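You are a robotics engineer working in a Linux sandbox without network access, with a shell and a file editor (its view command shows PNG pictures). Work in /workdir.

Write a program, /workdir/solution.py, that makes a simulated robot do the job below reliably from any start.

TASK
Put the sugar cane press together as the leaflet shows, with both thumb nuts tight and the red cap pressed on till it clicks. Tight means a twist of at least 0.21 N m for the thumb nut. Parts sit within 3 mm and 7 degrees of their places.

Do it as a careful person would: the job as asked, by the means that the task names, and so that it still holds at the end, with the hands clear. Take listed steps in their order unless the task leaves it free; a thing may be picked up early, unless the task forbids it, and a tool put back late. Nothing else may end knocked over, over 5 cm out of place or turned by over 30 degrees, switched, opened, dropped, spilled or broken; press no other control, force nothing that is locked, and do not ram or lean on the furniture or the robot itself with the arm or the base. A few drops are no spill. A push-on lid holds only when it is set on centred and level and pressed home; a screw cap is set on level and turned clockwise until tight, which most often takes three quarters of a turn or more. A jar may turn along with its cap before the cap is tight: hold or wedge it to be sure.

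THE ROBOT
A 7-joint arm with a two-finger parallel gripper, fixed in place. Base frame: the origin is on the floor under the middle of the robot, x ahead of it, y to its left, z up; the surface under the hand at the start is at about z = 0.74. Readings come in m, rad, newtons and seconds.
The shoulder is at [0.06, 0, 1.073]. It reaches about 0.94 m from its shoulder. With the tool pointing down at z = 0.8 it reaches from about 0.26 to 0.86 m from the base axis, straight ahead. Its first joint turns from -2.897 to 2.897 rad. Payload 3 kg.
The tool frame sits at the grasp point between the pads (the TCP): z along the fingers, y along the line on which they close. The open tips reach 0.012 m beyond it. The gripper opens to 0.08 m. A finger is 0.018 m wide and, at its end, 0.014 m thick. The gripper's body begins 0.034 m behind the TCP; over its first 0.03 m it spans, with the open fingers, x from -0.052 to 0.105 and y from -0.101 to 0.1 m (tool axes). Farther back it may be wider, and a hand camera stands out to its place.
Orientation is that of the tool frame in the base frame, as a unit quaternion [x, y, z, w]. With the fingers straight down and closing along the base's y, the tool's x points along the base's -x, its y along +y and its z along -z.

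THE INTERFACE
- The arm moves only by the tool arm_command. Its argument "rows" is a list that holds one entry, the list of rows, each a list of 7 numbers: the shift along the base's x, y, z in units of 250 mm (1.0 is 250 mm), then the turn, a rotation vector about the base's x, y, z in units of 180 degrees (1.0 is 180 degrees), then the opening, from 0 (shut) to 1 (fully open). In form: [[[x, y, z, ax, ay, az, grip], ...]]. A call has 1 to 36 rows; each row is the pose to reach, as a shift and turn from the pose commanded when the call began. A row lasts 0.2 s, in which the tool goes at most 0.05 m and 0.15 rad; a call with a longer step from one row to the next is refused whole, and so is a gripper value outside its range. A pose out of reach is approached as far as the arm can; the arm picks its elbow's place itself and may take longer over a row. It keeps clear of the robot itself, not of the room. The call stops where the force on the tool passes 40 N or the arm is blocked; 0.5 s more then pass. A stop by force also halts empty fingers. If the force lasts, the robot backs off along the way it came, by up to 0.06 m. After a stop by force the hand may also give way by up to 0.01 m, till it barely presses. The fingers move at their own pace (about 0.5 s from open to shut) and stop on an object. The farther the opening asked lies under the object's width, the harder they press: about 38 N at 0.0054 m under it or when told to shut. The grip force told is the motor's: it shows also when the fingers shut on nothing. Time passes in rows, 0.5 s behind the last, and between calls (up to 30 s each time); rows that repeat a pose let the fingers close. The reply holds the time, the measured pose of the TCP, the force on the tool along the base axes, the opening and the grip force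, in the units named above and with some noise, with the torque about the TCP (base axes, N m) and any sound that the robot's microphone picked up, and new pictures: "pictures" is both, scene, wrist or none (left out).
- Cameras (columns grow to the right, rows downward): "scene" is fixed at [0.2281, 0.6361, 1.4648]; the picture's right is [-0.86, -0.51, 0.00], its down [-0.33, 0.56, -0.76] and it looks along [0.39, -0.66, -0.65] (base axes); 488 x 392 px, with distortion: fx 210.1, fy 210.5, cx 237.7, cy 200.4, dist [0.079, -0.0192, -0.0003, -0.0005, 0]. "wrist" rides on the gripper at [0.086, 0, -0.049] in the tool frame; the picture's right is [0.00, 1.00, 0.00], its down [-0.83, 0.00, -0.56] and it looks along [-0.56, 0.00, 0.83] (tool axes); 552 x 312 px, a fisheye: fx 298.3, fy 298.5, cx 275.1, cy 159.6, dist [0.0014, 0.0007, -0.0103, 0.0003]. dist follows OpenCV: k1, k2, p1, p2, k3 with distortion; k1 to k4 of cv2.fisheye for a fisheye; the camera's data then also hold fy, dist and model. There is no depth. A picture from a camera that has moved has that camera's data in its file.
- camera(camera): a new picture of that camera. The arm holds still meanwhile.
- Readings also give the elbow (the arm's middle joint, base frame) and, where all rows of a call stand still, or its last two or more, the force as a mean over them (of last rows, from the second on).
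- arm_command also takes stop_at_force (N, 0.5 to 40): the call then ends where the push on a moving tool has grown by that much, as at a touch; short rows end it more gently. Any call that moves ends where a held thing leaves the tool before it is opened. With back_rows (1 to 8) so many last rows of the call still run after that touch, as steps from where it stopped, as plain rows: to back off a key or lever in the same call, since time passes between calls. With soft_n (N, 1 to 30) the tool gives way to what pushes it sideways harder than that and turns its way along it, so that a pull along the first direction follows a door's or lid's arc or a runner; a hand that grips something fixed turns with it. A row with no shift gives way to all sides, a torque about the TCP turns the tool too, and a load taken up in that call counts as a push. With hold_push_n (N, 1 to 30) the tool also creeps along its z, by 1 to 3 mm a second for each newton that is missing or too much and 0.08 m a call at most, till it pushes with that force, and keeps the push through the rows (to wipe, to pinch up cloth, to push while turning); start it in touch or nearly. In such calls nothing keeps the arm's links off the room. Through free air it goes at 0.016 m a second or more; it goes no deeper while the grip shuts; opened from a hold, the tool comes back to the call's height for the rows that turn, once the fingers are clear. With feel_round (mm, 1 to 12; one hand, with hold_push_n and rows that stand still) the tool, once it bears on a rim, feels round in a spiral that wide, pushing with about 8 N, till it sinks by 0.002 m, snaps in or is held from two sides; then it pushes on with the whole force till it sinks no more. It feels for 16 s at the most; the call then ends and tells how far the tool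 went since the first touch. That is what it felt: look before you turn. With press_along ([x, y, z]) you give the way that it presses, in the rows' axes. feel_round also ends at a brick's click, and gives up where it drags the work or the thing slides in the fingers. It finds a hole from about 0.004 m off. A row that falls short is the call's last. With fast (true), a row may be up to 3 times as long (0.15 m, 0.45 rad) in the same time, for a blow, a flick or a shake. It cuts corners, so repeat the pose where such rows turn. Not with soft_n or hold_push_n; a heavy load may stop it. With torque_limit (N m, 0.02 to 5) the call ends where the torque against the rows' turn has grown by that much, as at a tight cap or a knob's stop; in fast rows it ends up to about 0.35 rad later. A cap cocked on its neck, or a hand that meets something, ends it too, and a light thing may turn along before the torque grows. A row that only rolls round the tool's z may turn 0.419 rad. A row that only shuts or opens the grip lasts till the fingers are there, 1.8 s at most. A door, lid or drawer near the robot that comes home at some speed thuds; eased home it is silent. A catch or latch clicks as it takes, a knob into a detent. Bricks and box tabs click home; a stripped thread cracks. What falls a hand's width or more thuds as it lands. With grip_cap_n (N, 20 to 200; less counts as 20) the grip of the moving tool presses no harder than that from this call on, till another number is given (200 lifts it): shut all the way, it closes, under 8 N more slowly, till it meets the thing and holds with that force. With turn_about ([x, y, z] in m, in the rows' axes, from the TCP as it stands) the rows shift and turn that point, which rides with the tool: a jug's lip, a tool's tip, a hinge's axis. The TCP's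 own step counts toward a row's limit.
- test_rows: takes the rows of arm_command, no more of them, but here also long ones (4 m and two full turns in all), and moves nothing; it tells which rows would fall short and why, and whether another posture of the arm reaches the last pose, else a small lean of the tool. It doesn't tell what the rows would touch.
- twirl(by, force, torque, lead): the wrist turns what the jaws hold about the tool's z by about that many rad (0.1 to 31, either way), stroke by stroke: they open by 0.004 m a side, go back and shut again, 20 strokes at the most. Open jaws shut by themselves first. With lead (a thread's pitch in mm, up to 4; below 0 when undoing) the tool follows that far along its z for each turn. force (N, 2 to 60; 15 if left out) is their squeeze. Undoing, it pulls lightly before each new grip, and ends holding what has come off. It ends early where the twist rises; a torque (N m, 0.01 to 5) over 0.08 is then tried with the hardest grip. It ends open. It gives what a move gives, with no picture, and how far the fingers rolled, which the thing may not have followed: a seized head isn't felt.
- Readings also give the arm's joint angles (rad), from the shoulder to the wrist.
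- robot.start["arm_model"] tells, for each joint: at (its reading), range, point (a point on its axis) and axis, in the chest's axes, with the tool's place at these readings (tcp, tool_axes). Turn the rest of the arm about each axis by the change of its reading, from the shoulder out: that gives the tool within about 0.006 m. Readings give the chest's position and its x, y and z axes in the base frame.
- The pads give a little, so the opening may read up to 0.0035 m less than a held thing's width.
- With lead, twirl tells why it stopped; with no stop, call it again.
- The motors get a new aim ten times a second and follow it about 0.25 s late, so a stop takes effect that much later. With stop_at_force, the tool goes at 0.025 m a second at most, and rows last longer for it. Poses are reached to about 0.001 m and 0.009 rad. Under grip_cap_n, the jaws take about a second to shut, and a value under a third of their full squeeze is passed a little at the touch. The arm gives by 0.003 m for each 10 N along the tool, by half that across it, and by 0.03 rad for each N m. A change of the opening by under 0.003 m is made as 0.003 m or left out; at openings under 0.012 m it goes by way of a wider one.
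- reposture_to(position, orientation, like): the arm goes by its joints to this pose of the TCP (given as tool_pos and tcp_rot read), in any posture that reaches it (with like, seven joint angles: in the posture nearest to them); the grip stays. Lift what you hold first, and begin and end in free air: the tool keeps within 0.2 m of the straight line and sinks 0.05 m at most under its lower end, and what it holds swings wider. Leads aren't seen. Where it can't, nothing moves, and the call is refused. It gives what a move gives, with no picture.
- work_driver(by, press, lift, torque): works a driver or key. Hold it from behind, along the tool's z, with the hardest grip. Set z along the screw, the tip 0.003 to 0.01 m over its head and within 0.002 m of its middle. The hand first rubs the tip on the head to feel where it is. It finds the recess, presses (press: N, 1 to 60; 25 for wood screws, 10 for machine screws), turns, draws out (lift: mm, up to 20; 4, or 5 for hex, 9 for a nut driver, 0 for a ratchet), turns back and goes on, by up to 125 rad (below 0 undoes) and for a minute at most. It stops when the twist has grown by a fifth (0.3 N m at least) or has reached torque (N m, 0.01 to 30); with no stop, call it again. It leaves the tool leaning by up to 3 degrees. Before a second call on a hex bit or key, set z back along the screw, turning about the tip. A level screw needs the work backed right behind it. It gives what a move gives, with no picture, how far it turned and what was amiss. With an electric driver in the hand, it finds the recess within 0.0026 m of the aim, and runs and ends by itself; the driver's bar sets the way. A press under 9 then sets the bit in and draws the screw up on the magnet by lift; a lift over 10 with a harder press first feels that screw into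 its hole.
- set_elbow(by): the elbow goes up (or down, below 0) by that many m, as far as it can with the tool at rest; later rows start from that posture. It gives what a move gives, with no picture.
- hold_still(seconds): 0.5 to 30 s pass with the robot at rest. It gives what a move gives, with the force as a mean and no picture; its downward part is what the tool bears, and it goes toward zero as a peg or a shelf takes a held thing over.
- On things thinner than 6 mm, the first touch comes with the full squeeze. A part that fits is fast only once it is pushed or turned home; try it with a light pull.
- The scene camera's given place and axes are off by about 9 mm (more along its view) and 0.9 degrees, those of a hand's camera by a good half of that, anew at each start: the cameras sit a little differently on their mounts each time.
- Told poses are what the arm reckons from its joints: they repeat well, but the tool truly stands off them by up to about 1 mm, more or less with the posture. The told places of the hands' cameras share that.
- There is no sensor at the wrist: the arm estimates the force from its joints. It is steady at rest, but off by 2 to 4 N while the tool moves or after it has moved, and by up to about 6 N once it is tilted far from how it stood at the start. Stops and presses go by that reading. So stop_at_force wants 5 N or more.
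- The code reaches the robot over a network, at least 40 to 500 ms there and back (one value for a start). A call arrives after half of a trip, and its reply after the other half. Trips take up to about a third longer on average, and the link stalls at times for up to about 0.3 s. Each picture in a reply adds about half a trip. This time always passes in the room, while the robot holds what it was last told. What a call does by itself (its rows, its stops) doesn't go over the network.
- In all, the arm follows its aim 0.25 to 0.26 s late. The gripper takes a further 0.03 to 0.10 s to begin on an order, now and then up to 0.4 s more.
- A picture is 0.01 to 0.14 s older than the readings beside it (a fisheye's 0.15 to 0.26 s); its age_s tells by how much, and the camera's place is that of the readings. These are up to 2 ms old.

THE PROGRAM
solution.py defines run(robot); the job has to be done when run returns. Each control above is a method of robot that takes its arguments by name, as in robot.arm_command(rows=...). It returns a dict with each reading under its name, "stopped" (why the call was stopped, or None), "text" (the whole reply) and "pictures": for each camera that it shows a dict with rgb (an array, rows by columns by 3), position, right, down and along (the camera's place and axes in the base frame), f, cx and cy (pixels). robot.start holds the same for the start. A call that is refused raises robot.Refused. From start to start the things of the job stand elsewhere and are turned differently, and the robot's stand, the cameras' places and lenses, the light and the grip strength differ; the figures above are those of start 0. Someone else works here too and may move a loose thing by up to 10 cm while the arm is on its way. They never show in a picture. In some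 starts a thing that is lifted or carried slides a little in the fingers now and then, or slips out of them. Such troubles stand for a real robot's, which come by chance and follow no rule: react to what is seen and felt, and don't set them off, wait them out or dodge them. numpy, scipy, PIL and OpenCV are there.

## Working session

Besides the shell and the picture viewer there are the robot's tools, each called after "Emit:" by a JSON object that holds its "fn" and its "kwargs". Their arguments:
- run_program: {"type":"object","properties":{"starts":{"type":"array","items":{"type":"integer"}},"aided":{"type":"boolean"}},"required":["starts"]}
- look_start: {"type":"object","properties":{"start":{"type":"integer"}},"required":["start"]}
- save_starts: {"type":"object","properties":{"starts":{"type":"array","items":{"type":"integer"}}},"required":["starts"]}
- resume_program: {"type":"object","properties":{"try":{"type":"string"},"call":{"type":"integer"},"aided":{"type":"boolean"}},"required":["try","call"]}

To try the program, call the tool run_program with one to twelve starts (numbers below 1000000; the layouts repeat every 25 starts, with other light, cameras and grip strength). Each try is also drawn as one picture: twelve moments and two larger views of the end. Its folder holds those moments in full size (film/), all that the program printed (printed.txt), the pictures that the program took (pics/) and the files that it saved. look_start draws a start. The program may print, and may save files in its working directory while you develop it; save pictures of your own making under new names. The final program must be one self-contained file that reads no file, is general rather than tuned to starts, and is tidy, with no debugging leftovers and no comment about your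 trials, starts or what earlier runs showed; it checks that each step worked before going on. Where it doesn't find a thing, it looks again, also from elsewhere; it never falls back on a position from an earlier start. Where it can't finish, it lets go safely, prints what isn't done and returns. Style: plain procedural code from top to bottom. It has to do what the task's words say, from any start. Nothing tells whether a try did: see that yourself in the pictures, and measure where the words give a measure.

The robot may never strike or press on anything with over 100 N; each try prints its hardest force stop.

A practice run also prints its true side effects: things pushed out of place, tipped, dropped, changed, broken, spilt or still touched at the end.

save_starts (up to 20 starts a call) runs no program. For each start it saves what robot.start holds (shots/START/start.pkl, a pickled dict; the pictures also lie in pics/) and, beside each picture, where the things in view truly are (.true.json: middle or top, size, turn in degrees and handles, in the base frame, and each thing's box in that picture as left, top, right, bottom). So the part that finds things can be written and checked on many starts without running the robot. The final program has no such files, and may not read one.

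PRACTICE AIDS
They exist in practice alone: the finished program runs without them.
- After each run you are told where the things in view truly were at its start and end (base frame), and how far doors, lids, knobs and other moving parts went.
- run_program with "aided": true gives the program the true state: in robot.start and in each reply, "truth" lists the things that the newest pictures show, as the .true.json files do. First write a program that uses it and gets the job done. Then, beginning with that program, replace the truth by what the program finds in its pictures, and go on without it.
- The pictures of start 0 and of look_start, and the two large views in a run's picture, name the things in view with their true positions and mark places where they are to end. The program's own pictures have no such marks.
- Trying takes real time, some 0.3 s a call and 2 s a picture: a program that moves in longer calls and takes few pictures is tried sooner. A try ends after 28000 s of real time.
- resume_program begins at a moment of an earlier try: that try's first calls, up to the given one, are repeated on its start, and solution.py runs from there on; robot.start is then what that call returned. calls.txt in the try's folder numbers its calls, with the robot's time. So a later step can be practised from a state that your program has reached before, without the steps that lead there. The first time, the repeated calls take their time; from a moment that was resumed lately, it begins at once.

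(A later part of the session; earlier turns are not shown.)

```bash
cd /workdir && cat src/d_find.py src/e_motion.py
```

```text
# ---------------------------------------------------------------- finding things by colour
# Colours are logarithms relative to the bench's wood: red over green, green over blue, brightness.

COLOURS = {
    "wood": ((-0.09, 0.09), (-0.13, 0.15), (-9, 9)),
    "green": ((-0.9, -0.38), (-0.27, 0.05), (-9, 0.3)),
    "red": ((0.45, 9), (-9, 0.1), (-9, 9)),
    "brass": ((-0.17, 0.12), (0.22, 9), (-9, 9)),
    "brown": ((0.1, 0.5), (-0.02, 9), (-9, 9)),
    "pink": ((-0.04, 9), (-9, -0.11), (-9, 9)),
    "grey": ((-0.38, -0.08), (-9, -0.15), (-1.0, 9)),
    "black": ((-0.36, 0.2), (-9, 0.15), (-9, -0.7)),
    "dark": ((-9, 9), (-9, 9), (-9, -0.6)),
    "steel": ((-0.38, -0.08), (-9, -0.15), (-9, 9)),
}
CELL = 2.5 * MM


def disc(inner, outer, x=0.0):
    grid = np.mgrid[-outer:outer + 0.1, -outer:outer + 0.1].reshape(2, -1).T
    radius = np.linalg.norm(grid, axis=1)
    return grid[(radius >= inner) & (radius <= outer)] + (x, 0)


def patch(half_x, half_y, x=0.0, y=0.0):
    return np.mgrid[-half_x:half_x + 0.1:1.5, -half_y:half_y + 0.1:1.5].reshape(2, -1).T + (x, y)


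def border(half_x, half_y, x=0.0):
    return np.vstack([frame(half_x + d, half_y + d, 0, 1.5)[:, :2] for d in (0, 2, 4, 6)]) + (x, 0)


def roller_looks(band):
    standing = [("rusty", z, disc(0, 18), disc(28, 36), 1.5) for z in (24, 47, 70)]
    lying = [("rusty", 24, patch(20, 17), np.vstack([patch(20, 3, 0, y) for y in (-32, 32)]))]
    lying += [(band, 36, patch(2, 14, x), patch(2, 14, 0.65 * x), 3) for x in (-27, 27)]
    leaning = [("rusty", 28, disc(0, 24), disc(38, 46), 1.2)]
    return [([STANDING], (1, 1), standing), ([LYING], (180, 7.5), lying),
            ([20, 30, 40, 50, 60, 70, 80, 90, 105], (1, 1), leaning)]


def crank_looks():
    standing = [("green", 8, np.vstack([disc(5, 11), patch(26, 6, 38)]), border(50, 18, 34), 1.3),
                ("brown", 40, disc(0, 7, 85), disc(18, 24, 85), 1.3)]
    looks = [([STANDING], (360, 6), standing)]
    for side in (-1, 1):
        arm, beside = patch(40, 2, -14, 18 * side), np.vstack([patch(30, 2, -16, y * side) for y in (2, 34)])
        lying = [("green", 13, arm, beside, 1.2), ("green", 14, disc(0, 6) + (-56, 15 * side), None),
                 ("brown", 14, patch(6, 18, 28, -14 * side), patch(6, 14, 28, 42 * side), 1.3)]
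        looks.append(([86 * side], (360, 6), lying))
    return looks


STANDING, LYING, OVERTURNED = 0, 90, 180
# How each kind may look: the tilts that it may rest at, the turns to try (span and step in degrees), and its marks.
# A mark: colour, height, where it shows, where it does not, and a gain for faint marks.
LOOKS = {
    "base": [([STANDING], (360, 3), [("green", 24, border(95, 50), border(112, 67), 1.3),
                                     ("green", 20, patch(12, 8, 0, -76), patch(12, 8, 0, 76), 1.5)])],
    "leaflet": [([STANDING], (360, 3), [("grey", 3, patch(205, 12, 0, -74), patch(205, 8, 0, -102))]
                 + [("wood", 0, patch(12, 12, x, -84), None, 1.3) for x in (-232, 232)])],
    "holder": [([STANDING], (180, 3), [("wood", 26, np.vstack([disc(10, 30, x) for x in (-40, 40)]), None)]
                + [("dark", 26, disc(0, 4, x), disc(10, 14, x), 1.5) for x in (-40, 40)])],
    "drive roller": roller_looks("red"),
    "short roller": roller_looks("steel"),
    "plate": [([STANDING], (180, 5), [("green", 10, patch(94, 17), border(103, 26))])],
    "crank": crank_looks(),
    "gear": [([STANDING], (1, 1), [("steel", 12, disc(7, 21), disc(32, 40)), ("steel", 12, disc(17, 21), None)])],
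    "sleeve": [([STANDING], (1, 1), [("grey", 72, disc(6, 10), disc(14, 19), 1.3)]),
               ([LYING, 72, 108], (180, 10), [("grey", 15, patch(32, 6), patch(32, 4, 0, y)) for y in (-21, 21)]
                + [("grey", 15, patch(32, 6), patch(4, 6, x)) for x in (-48, 48)])],
    "bush": [([STANDING, 61, LYING], (1, 1), [("brass", 17, disc(6, 12), disc(19, 27))])],
    "nut": [([STANDING, 43, LYING], (1, 1), [("black", 12, disc(0, 12), disc(20, 27))])],
    "cap": [([STANDING, LYING], (1, 1), [("red", 11, disc(0, 9), disc(16, 22))])],
}


def learn_wood(views, base):
    around = carry(base, frame(135, 100, 0)[:, :3] * MM)
    colours = [sample(view["rgb"], project(view, around)[None])[0] for view in views]
    state["wood"] = np.median(np.vstack(colours), axis=0)


def colour_maps(view):
    """How much each pixel is of each colour; 'clear' is 0 where the fingers show."""
    if "colours" not in view:
        red, green, blue = np.moveaxis(np.log((view["rgb"] + 4) / (state["wood"] + 4)), -1, 0)
        clear = np.zeros(red.shape, np.float32)
        clear[2:-2, 2:-2] = 1
        corners = np.vstack([frame(13, 16, z, 8)[:, :3] + (0, y, 0) for z, y in ((14, 13), (-20, 15))]) * MM
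        for _, finger in view["fingers"]:
            cv2.fillConvexPoly(clear, cv2.convexHull(project(view, carry(finger, corners)).astype(np.int32)), 0)
        view["colours"] = {"clear": clear}
        for name, limits in COLOURS.items():
            depth = np.min([np.minimum(value - low, high - value)
                            for value, (low, high) in zip((red - green, green - blue, green), limits)], axis=0)
            view["colours"][name] = (np.clip(0.5 + depth / 0.08, 0, 1) * clear).astype(np.float32)
        view["colours"]["black"] *= 1 - view["colours"]["wood"]
        view["colours"]["rusty"] = np.minimum(sum(view["colours"][name] for name in ("brown", "red", "pink")), 1)
    return view["colours"]


def slice_at(area, z, colour):
    """A colour on the level z millimetres over the bench, as a mean over the area's pictures."""
    if (z, colour) not in area["slices"]:
        coarse = cv2.resize(area["grid"], None, fx=0.2, fy=0.2)
        points = np.dstack([coarse, np.full(coarse.shape[:2], TABLE + z * MM)])
        total = seen = 0
        for view in area["views"]:
            pixels = cv2.resize(project(view, points).astype(np.float32), area["grid"].shape[1::-1])
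            total = total + sample(colour_maps(view)[colour], pixels)
            seen = seen + sample(colour_maps(view)["clear"], pixels)
        area["slices"][z, colour] = total / np.maximum(seen, 0.5)
    return area["slices"][z, colour]


def area_of(views, centre, half):
    steps = CELL * np.arange(-5 * (half // (5 * CELL)), 5 * (half // (5 * CELL)))
    area = {"views": views, "slices": {}, "grid": np.dstack(np.meshgrid(centre[0] + steps, centre[1] + steps))}
    wood = cv2.findNonZero(cv2.erode((slice_at(area, 0, "wood") > 0.6).astype(np.uint8), np.ones((7, 7))))
    area["on bench"] = np.zeros(area["grid"].shape[:2], np.float32)
    if wood is not None:
        cv2.fillConvexPoly(area["on bench"], cv2.convexHull(wood), 1)
    return area


def stencil(shows, lacks, yaw):
    groups = [(shows, 1.0)] + ([] if lacks is None else [(lacks, -1.0)])
    reach = int(max(np.linalg.norm(points, axis=1).max() for points, _ in groups) * MM / CELL) + 2
    kernel = np.zeros((2 * reach + 1, 2 * reach + 1), np.float32)
    for points, sign in groups:
        cells = np.rint(points @ pose_of(yaw=yaw)[:2, :2].T * MM / CELL).astype(int) + reach
        np.add.at(kernel, (cells[:, 1], cells[:, 0]), sign / len(points))
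    return kernel


def mark_scores(area, yaw, colour, z, shows, lacks, gain=1):
    return cv2.filter2D(slice_at(area, z, colour), -1, stencil(shows, lacks, yaw)) * gain


def candidates(area, turns, marks):
    """The places in the area that show the marks, best first, as (score, pose)."""
    best = np.full(area["grid"].shape[:2], -1.0, np.float32)
    turn = np.zeros_like(best)
    for yaw in np.arange(0, *turns) * DEG:
        scores = np.minimum([mark_scores(area, yaw, *mark) for mark in marks], 1)
        score = np.sqrt(np.maximum(scores.min(0), 0) * np.maximum(scores.mean(0), 0))
        turn[score > best] = yaw
        best = np.maximum(best, score)
    best *= area["on bench"] * (np.abs(np.linalg.norm(area["grid"], axis=2) - 0.72) < 0.43)
    while best.max() > 0.15:
        row, column = np.unravel_index(best.argmax(), best.shape)
        yield float(best[row, column]), pose_of(*area["grid"][row, column], TABLE, turn[row, column])
        cv2.circle(best, (int(column), int(row)), int(0.025 / CELL), -1, -1)


# ---------------------------------------------------------------- telling things by their edges

TURNED = ("bush", "sleeve", "nut", "cap")
LONG = ("short roller", "drive roller", "sleeve")
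CLEAR, SURE, THERE = 0.58, 0.42, 0.27


def neighbours(thing):
    return [other for other in state["things"]
            if other is not thing and other is not state["held"] and gap(other["pose"], thing["pose"]) < 0.35]


def forms_of(things):
    return [(SHAPES[thing["kind"]], thing["pose"]) for thing in things]


def views_of(point, views, count):
    """The nearest pictures that show the point."""
    shown = [view for view in views if within(view, project(view, point), 15)
             and sample(colour_maps(view)["clear"], project(view, point)[None, None])[0, 0] > 0.5]
    return sorted(shown, key=lambda view: distance_to(view, point))[:count]


def fit_resting(thing, views, reaches, others, turning=True):
    """Fits a thing's place and turn on its support, and the tilt of a long one that lies or leans."""
    kind, level = thing["kind"], points_of(thing)[:, 2].min()
    spin = 0.2 * (turning and (kind not in TURNED or tipped(thing)))
    tip = 0.1 * (turning and kind in LONG and 0.01 < abs(thing["pose"][2, 2]) < 0.98 and len(views) > 1)
    pivot = inverse(thing["pose"]) @ pose_of(*middle_of(thing), azimuth(thing["pose"][:2, 2]))
    slack = (10 * MM, 10 * MM, 20 * MM * tip, 0, tip, spin)
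    thing["pose"], thing["agree"] = fit(SHAPES[kind], thing["pose"], views, slack, reaches, forms_of(others), pivot)
    thing["pose"] = shifted(thing["pose"], UP * (level - points_of(thing)[:, 2].min()))
    return thing


def wood_share(points, views):
    return np.mean([sample(colour_maps(view)["wood"], project(view, points)[None]) for view in views])


def bare_share(thing, views):
    """The share of a tipped, long thing's centre line where the pictures show only the bench."""
    if thing["kind"] not in LONG or not tipped(thing):
        return 0.0
    heights = np.arange(2 * MM, SHAPES[thing["kind"]]["boxes"][:, 5].max(), 4 * MM)
    return wood_share(carry(thing["pose"], np.outer(heights, UP)), views)


def solidity(thing, views):
    """How well the thing hides the bench (0 to 1); but the holder is of wood, and sleeves mirror it."""
    if thing["kind"] in ("holder", "sleeve"):
        return 1.0
    return np.clip((0.85 - wood_share(points_of(thing), views)) / 0.4, 0, 1)


def fit_best(thing, views, reaches, others):
    """The same, from each pose that is easily mistaken for the thing's: slid along its length or end for end."""
    kind, level = thing["kind"], points_of(thing)[:, 2].min()
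    swaps = (kind in ("bush", "nut", "cap", "gear") and not tipped(thing)
             or kind not in ("sleeve", "crank") and abs(thing["pose"][2, 2]) < 0.3)
    slides = (0, -7 * MM, 7 * MM) if tipped(thing) or kind in ("plate", "crank") else (0,)
    spins = (0, 30 * DEG, 60 * DEG) if tipped(thing) and "roller" in kind else (0,)
    trials = []
    for end, slide, spin in product([thing["pose"], end_for_end(thing)][:1 + swaps], slides, spins):
        trial = {**thing, "pose": end @ (pose_of(z=slide, yaw=spin) if tipped(thing) else pose_of(x=slide))}
        trial["pose"] = shifted(trial["pose"], UP * (level - points_of(trial)[:, 2].min()))
        fit_resting(trial, views, reaches, others)
        agree = votes(SHAPES[kind], trial["pose"], views, forms_of(others))
        evidence = (agree * (1 - bare_share(trial, views)) ** 2 - 0.3).sum() * (1 + 0.15 * upright(trial))
        trials.append({**trial, "pose": trial["pose"] @ pose_of(yaw=-spin), "evidence": evidence})
    return max(trials, key=lambda trial: trial["evidence"])


def clashes(thing, others):
    points = points_of(thing)
    return any(inside(other, points, 1.5 * MM).mean() > 0.05 for other in others)


def levels_at(place, others):
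    """The heights of the broad tops that a thing at the place may rest on."""
    tops = set()
    for other in others:
        if other["kind"] not in ("base", "holder", "plate"):
            continue
        local = carry(inverse(other["pose"]), place[:3, 3])
        for x, y, half_x, half_y, _, top in SHAPES[other["kind"]]["solids"]:
            half = np.array([half_x, half_y or half_x])
            if half.min() > 0.015 and (np.abs(local[:2] - (x, y)) < half).all():
                tops.add(other["pose"][2, 3] + top)
    return sorted(tops) or [TABLE]


def fallen_rollers(poses, views):
    """Of the poses, each a little shifted, the few in which a roller covers its colours best."""
    body = np.vstack([ring(21, z)[::4, :3] for z in (25, 47, 69)]) * MM
    shifts = np.array(list(product(range(-12, 13, 3), range(-12, 13, 3), [0]))) * MM
    spindle = np.outer([3, 10, 84, 92, 100, 108], UP) * MM

    def share(colour, points):
        shown = [sample(colour_maps(view)[colour], project(view, points + shifts[:, None])) for view in views]
        return np.mean(shown, axis=(0, 2))

    trials = []
    for pose in poses:
        cover = share("rusty", carry(pose, body)) * (0.75 + 0.25 * share("steel", carry(pose, spindle)))
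        trials.append((cover.max(), shifted(pose, shifts[cover.argmax()])))
    return [pose for cover, pose in sorted(trials, key=lambda trial: -trial[0])[:6] if cover > 0.55]


def recognise(kind, tilts, place, any_turn, views, others):
    """The thing of this kind, resting at about the place, that the pictures bear out best; or None."""
    found = []
    for group in ({STANDING} & set(tilts), {LYING} & set(tilts), set(tilts) - {STANDING, LYING}):
        poses = [resting(kind, tilt, pose_of(*place[:2, 3], level, yaw_of(place) + turn * DEG))
                 for level, tilt in product(levels_at(place, others), group)
                 for turn in (range(0, 360, 12 if "roller" in kind else 20) if any_turn and tilt
                              else (-9, 0, 9) if tilt or kind == "gear" else [0])]
        if "roller" in kind and any_turn and any(group):
            poses = fallen_rollers(poses, views)
        trials = [{"kind": kind, "pose": pose} for pose in poses]
        trials = [fit_resting(trial, views, (6, 4, 2.5), others) for trial in trials if not clashes(trial, others)]
        trials.sort(key=lambda trial: -trial["agree"])
        found += [fit_best(trial, views, (2.5, 1.5, 1.5), others) for trial in trials[:2]]
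        if any(trial["agree"] > CLEAR for trial in found):
            break
    return max(found, key=lambda trial: trial["evidence"], default=None)


def redness(roller, views):
    """How much redder a roller's bands show than its body."""
    tints = [0.0]
    for view, (z, sign) in product(views, ((20, 1), (74, 1), (35, -1), (59, -1))):
        points = ring(22.2, z)[:, :3] * MM
        facing = ((carry(inverse(roller["pose"]), view["camera"][:3, 3]) - points) * points)[:, :2].sum(1) > 0
        pixels = project(view, carry(roller["pose"], points[facing]))
        if facing.any() and within(view, pixels).all():
            red, green, _ = sample(view["rgb"] + 4, pixels[None])[0].T
            tints.append(sign * (np.log(red / green).mean() - np.log(state["wood"][0] / state["wood"][1]) - 0.2))
    return np.mean(tints)


def sightings(area, kind, wanted):
    """What in the area may be things of the kind, each with a score for its colours and edges."""
    found = []
    for tilts, turns, marks in LOOKS[kind]:
        tries = 3 + 2 * wanted
        for score, place in islice(candidates(area, turns, marks), 4 * tries):
            if not tries or sum(thing["score"] > CLEAR for thing in found) >= wanted:
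                break
            views = views_of(place[:3, 3] + UP * marks[0][1] * MM, area["views"], 6 if kind == "leaflet" else 4)
            others = [] if kind == "base" else neighbours({"pose": place})
            thing = views and recognise(kind, tilts, place, turns[0] == 1, views, others)
            tries -= bool(thing)
            if thing and ("roller" not in kind or (redness(thing, views) > 0) == (kind == "drive roller")):
                found.append({**thing, "score": thing["agree"] * solidity(thing, views) * score ** 0.3})
    return sorted(found, key=lambda thing: -thing["score"])


def find_square(thing, views, others):
    """Turns a standing roller, or a gear by whole teeth, so that its square agrees with the pictures."""
    step, slack = (30, 0) if thing["kind"] == "gear" else (15, 0.15)
    trials = [fit(SQUARES[thing["kind"]], thing["pose"] @ pose_of(yaw=turn * DEG), views,
                  (0.5 * MM, 0.5 * MM, 0, 0, 0, slack), (2.5, 1.5, 1.2), forms_of(others))
              for turn in range(-30, 60, step)]
    pose = max(trials, key=lambda trial: trial[1])[0]
    thing["pose"] = thing["pose"] @ pose_of(yaw=wrap(yaw_of(pose) - yaw_of(thing["pose"]), np.pi / 2))


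# ---------------------------------------------------------------- the arm's reach and the room it needs

class Trouble(Exception):
    """A step did not work out: why, and perhaps the place to look at."""


OPEN = 0.08
NOTHING = np.zeros((0, 3))
UPPER_ARM, LOWER_ARM = 0.3266, 0.3928
REACH, NEAREST = 0.717, 0.31
# Boxes as least and greatest x, y, z in millimetres: the hand in the tool's axes, the arm at its wrist.
HAND = np.array([(-21, -101, -64, 21, 101, -34), (-29, -101, -104, 29, 101, -64),
                 (-53, -16, -95, -20, 16, -34), (68, -15, -72, 105, 15, -34),
                 (45, -7, -95, 70, 7, -55), (20, -7, -115, 45, 7, -75), (-48, -66, -160, 48, 66, -104)]) * MM
WRIST = np.array([(-50, -82, -58, 135, 82, 55), (-50, 0, -45, 40, 120, 45)]) * MM
FOREARM = np.array([(-300, -120, -56, 0, 120, 90)]) * MM


def hand_at(point, heading, lean=0.0):
    """Fingers down, leaning toward the heading, which is the way the hand camera looks."""
    return pose_of(*point, heading) @ turned((0, np.pi - lean, 0))


def heading_of(tool):
    return np.arctan2(-tool[0, 1], tool[1, 1])


def tilt_of(tool):
    """The tool's turn, in its own axes, away from pointing straight down."""
    return turn_between(np.eye(4), inverse(hand_at((0, 0, 0), heading_of(tool))) @ tool)


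def roll_of(tool):
    """How far the last joint is from the middle of its range."""
    return wrap(heading_of(tool) - azimuth(tool[:3, 3] - state["shoulder"]) - 45 * DEG)


def wrist_of(tool):
    """The wrist's frame: x toward the hand's axis, z back along it."""
    axis = tool[:3, 2]
    flange = tool[:3, 3] - 0.207 * axis
    outward = (flange - state["shoulder"]) * (1, 1, 0)
    outward -= axis * (outward @ axis)
    outward /= np.linalg.norm(outward)
    wrist = np.eye(4)
    wrist[:3] = np.c_[outward, np.cross(outward, axis), -axis, flange - 0.088 * outward]
    return wrist


def spare_reach(tool):
    return REACH - np.linalg.norm(wrist_of(tool)[:3, 3] - state["shoulder"])


def spare_roll(tool):
    """A bent arm adds to the last joint's range by swinging its elbow."""
    lean = np.arccos(np.clip(-tool[2, 2], -1, 1))
    return 173 * DEG + 2 * max(spare_reach(tool), 0) - 0.3 * lean - abs(roll_of(tool))


def within_reach(tool):
    """The pose, moved toward the robot or away from it as far as its reach asks."""
    radius = np.hypot(*tool[:2, 3])
    outward = tool[:3, 3] * (1, 1, 0) / radius
    tool = shifted(tool, outward * max(NEAREST - radius, 0))
    while spare_reach(tool) < 0 and np.hypot(*tool[:2, 3]) > NEAREST:
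        tool = shifted(tool, -outward * 2 * MM)
    return tool


def obstacles(*but):
    things = [thing for thing in state["things"] if all(thing is not other for other in but)]
    return np.vstack([NOTHING, *map(points_of, things)])


def box_gaps(boxes, pose, points):
    """The distances from the boxes, taken 3 mm wider, to the points within 50 mm and to the bench."""
    least, most = boxes[:, :3] - (3 * MM, 3 * MM, 0), boxes[:, 3:] + (3 * MM, 3 * MM, 0)
    local = carry(inverse(pose), points)
    local = local[((local > least.min(0) - 0.05) & (local < most.max(0) + 0.05)).all(1), None]
    outside = np.maximum(np.maximum(least - local, local - most), 0)
    return np.r_[np.linalg.norm(outside, axis=2).min(1), lowest(boxes, pose)]


def lowest(boxes, pose):
    """The height of the boxes' lowest corner over the bench."""
    return pose[2, 3] - TABLE + np.minimum(boxes[:, :3] * pose[2, :3], boxes[:, 3:] * pose[2, :3]).sum(1).min()


def finger_boxes(opening):
    boxes = FINGER["boxes"] + np.array([0, opening / 2, 0] * 2)
    return np.vstack([boxes, boxes[:, [0, 4, 2, 3, 1, 5]] * [1, -1, 1, 1, -1, 1]])


def forearm_of(tool, share):
    """The forearm's frame at the wrist, x along it, with the elbow raised by that share of what it can."""
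    wrist = wrist_of(tool)[:3, 3]
    way = wrist - state["shoulder"]
    span = np.linalg.norm(way)
    bend = np.arccos(min(1.0, (LOWER_ARM ** 2 + span ** 2 - UPPER_ARM ** 2) / (2 * LOWER_ARM * span)))
    return pose_of(*wrist, azimuth(way)) @ turned((0, share * bend - np.arcsin(way[2] / span), 0))


def wrist_bend(tool):
    """The sine of the angle by which the hand points down from the forearm; under 0 the wrist may flip over."""
    return -forearm_of(tool, 1)[:3, 2] @ tool[:3, 2]


def body_gaps(tool, points):
    """The gaps round the hand's body, the wrist and the forearm."""
    return np.concatenate([box_gaps(boxes, pose, points) for boxes, pose in
                           ((HAND, tool), (WRIST, wrist_of(tool)), (FOREARM, forearm_of(tool, 0.6)))])


def load():
    """The boxes of the fingers and of what they hold, each with its place in the tool's frame."""
    held = state["held"]
    return [(finger_boxes(max(state["grip"], state["width"])), np.eye(4))] + (
        [(SHAPES[held["kind"]]["boxes"], held["in hand"])] if held else [])


def load_height(tool):
    """How far the fingers and what they hold are over the bench."""
    return min(lowest(boxes, tool @ place) for boxes, place in load())


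def room_at(tool, points):
    return min(body_gaps(tool, points).min(), *(box_gaps(boxes, tool @ place, points).min() for boxes, place in load()))


def in_the_clear(tool):
    """The pose, raised and drawn in as far as the things round it ask."""
    points, tool = obstacles(state["held"]), within_reach(tool)
    while room_at(tool, points) < 0.015 and tool[2, 3] < 1.25:
        tool = within_reach(shifted(tool, UP * 0.015))
    return tool


# ---------------------------------------------------------------- moving

def note(reply):
    tool = pose_of(*reply["tool_pos"])
    tool[:3, :3] = Rotation.from_quat(reply["tcp_rot"]).as_matrix()
    state.update(tool=tool, width=reply["gripper_width"], joints=np.array(reply["joint angles"]))
    state["clicked"] |= "snap" in str(reply.get("heard")) or "click" in str(reply.get("heard"))
    if "blocked" in str(reply.get("stopped")):
        state["blocked"].append(wrist_of(tool))
    return reply


def send(poses, **options):
    now = state["tool"]
    rows = [[*(pose[:3, 3] - now[:3, 3]) / 0.25, *turn_between(now, pose) / np.pi, state["grip"] / OPEN]
            for pose in poses]
    return note(state["robot"].arm_command(rows=[np.array(rows).tolist()], **options))


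def between(a, b, step=0.04, turn_step=0.125):
    """Poses on the straight way from a to b."""
    shift, turn = b[:3, 3] - a[:3, 3], turn_between(a, b)
    count = int(max(np.linalg.norm(shift) / step, np.linalg.norm(turn) / turn_step)) + 1
    poses = [turned(turn * k / count) @ a for k in range(1, count + 1)]
    for k, pose in enumerate(poses, 1):
        pose[:3, 3] = a[:3, 3] + shift * k / count
    return poses


def glide(path, step=0.04, **options):
    """Goes through the poses; returns why it was stopped, or None."""
    rows = [row for a, b in zip([state["tool"], *path], path) for row in between(a, b, step)]
    for first in range(0, len(rows), 22):
        reply = send(rows[first:first + 22], **options)
        if reply["stopped"]:
            return reply["stopped"]
    return None


def move(*path, step=0.04, **options):
    """A move through free air."""
    stopped = glide(path, step, **options)
    if stopped or np.linalg.norm(state["tool"][:3, 3] - path[-1][:3, 3]) > 8 * MM:
        raise Trouble(f"a move fell short ({stopped})")


def rest(**options):
    return send([state["tool"]] * 2, **options)


def settle(goal):
    """Comes down to the pose as closely as the arm can; its joints stick in very small moves."""
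    move(goal, goal, step=0.015)
    for _ in range(2):
        if np.linalg.norm(goal[:2, 3] - state["tool"][:2, 3]) < 0.55 * MM:
            break
        aim = shifted(goal, 0.3 * (state["tool"][:3, 3] - goal[:3, 3]))
        move(shifted(aim, UP * 2 * MM), aim, aim)


def set_grip(opening):
    state["grip"] = min(opening, OPEN)
    rest()


def look():
    reply = rest(pictures="wrist")
    if state["held"]:
        state["held"]["pose"] = state["tool"] @ state["held"]["in hand"]
    return view_from(reply["pictures"]["wrist"], state["tool"], state["width"])


def sweep(a, b):
    """Poses from a to b that go round the robot and turn the hand through the side that it can."""
    def polar(tool):
        way = tool[:3, 3] - state["shoulder"]
        return np.array([np.hypot(*way[:2]), azimuth(way), way[2], roll_of(tool), *tilt_of(tool)])

    start, end = polar(a), polar(b)
    if abs(start[3]) > 140 * DEG:
        start[3] += 2 * np.pi * round((state["mid roll"] - state["joints"][6] - start[3]) / (2 * np.pi))
    if abs(end[3]) > 172 * DEG and abs(start[3]) > 90 * DEG:
        end[3] = start[3] + wrap(end[3] - start[3])
    stations = [start, end]
    if abs(end[3] - start[3]) > 20 * DEG or abs(end[0] - start[0]) > 0.1:
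        stations[1:1] = [np.r_[station[:4], 0, 0, 0] for station in stations if np.linalg.norm(station[4:]) > 28 * DEG]
    poses = []
    for start, end in zip(stations, stations[1:]):
        change = end - start
        count = int(max(np.linalg.norm(change[:3] * (1, max(start[0], end[0]), 1)) / 0.038,
                        np.hypot(change[1] + change[3], np.linalg.norm(change[4:])) / 0.12)) + 1
        for k in range(1, count + 1):
            radius, angle, z, roll, *tilt = start + change * k / count
            point = state["shoulder"] + (radius * np.cos(angle), radius * np.sin(angle), z)
            poses.append(hand_at(point, angle + roll + 45 * DEG) @ turned(tilt))
    return poses


def sagged(tool):
    """The pose, lowered by as much as a roller that is held off its middle may swing down."""
    held = state["held"]
    if not held or "roller" not in held["kind"]:
        return tool
    return shifted(tool, -UP * gap(tool, tool @ held["in hand"] @ pose_of(*SHAPES[held["kind"]]["middle"])))


def travel(goal):
    """Goes up, across and down to the goal, at the least height that clears everything."""
    start, points = state["tool"], obstacles(state["held"])
    over = 0.04 if state["held"] else 0.16

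    def raised(tool, height):
        rise = height - load_height(tool)
        return [within_reach(pose) for pose in between(tool, shifted(tool, UP * rise))] if rise > 0 else []

    in_place = gap(start, goal) < 0.01 and np.linalg.norm(turn_between(start, goal)) < 8 * DEG
    for height in np.arange(over if gap(start, goal) > 0.12 else 0, 0.5, 0.02):
        up, down = [start, *raised(start, height)], [goal, *raised(goal, height)]
        across = [within_reach(pose) for pose in sweep(up[-1], down[-1])]
        if in_place or all(room_at(sagged(pose), points) > 0.013 for pose in [up[-1], *across]):
            break
    way_over, way_down = [*up[1:], *up[1:][-1:], *across[:-1], *down[1:][-1:]], down[::-1]
    if lean_of(goal) > 150:
        move(*way_over, *way_down)
    else:
        move(*way_over, way_down[0])
        move(*way_down, step=0.012)


def unwind():
    """Brings the arm back to its usual posture, stretched out, if its joints have wound round."""
    angle = azimuth(state["tool"][:3, 3] - state["shoulder"])
    ahead = pose_of(*state["shoulder"], angle)
    *starts, goal = [hand_at(carry(ahead, (reach, 0, 0.01)), angle) for reach in (0.42, 0.55, 0.7)]
    for start in starts:
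        if np.abs(state["joints"][[2, 4]]).max() > 1.5:
            with suppress(Trouble):
                travel(start)
            if state["tool"][2, 3] < start[2, 3] - 0.05:
                raise Trouble("the hand does not come up")
            with suppress(state["robot"].Refused):
                note(state["robot"].reposture_to(position=goal[:3, 3].tolist(), like=[angle, 0.5, 0, 1.4, 0, 1.3, 0],
                                                 orientation=Rotation.from_matrix(goal[:3, :3]).as_quat().tolist()))


def look_at(point, heading, distance):
    """A picture with the point over its middle, or from as near to that as the arm can go."""
    tool = hand_at((0, 0, 0), heading)
    travel(in_the_clear(shifted(tool, point - carry(tool @ state["camera"], (0, -0.2 * distance, distance)))))
    return look()
```

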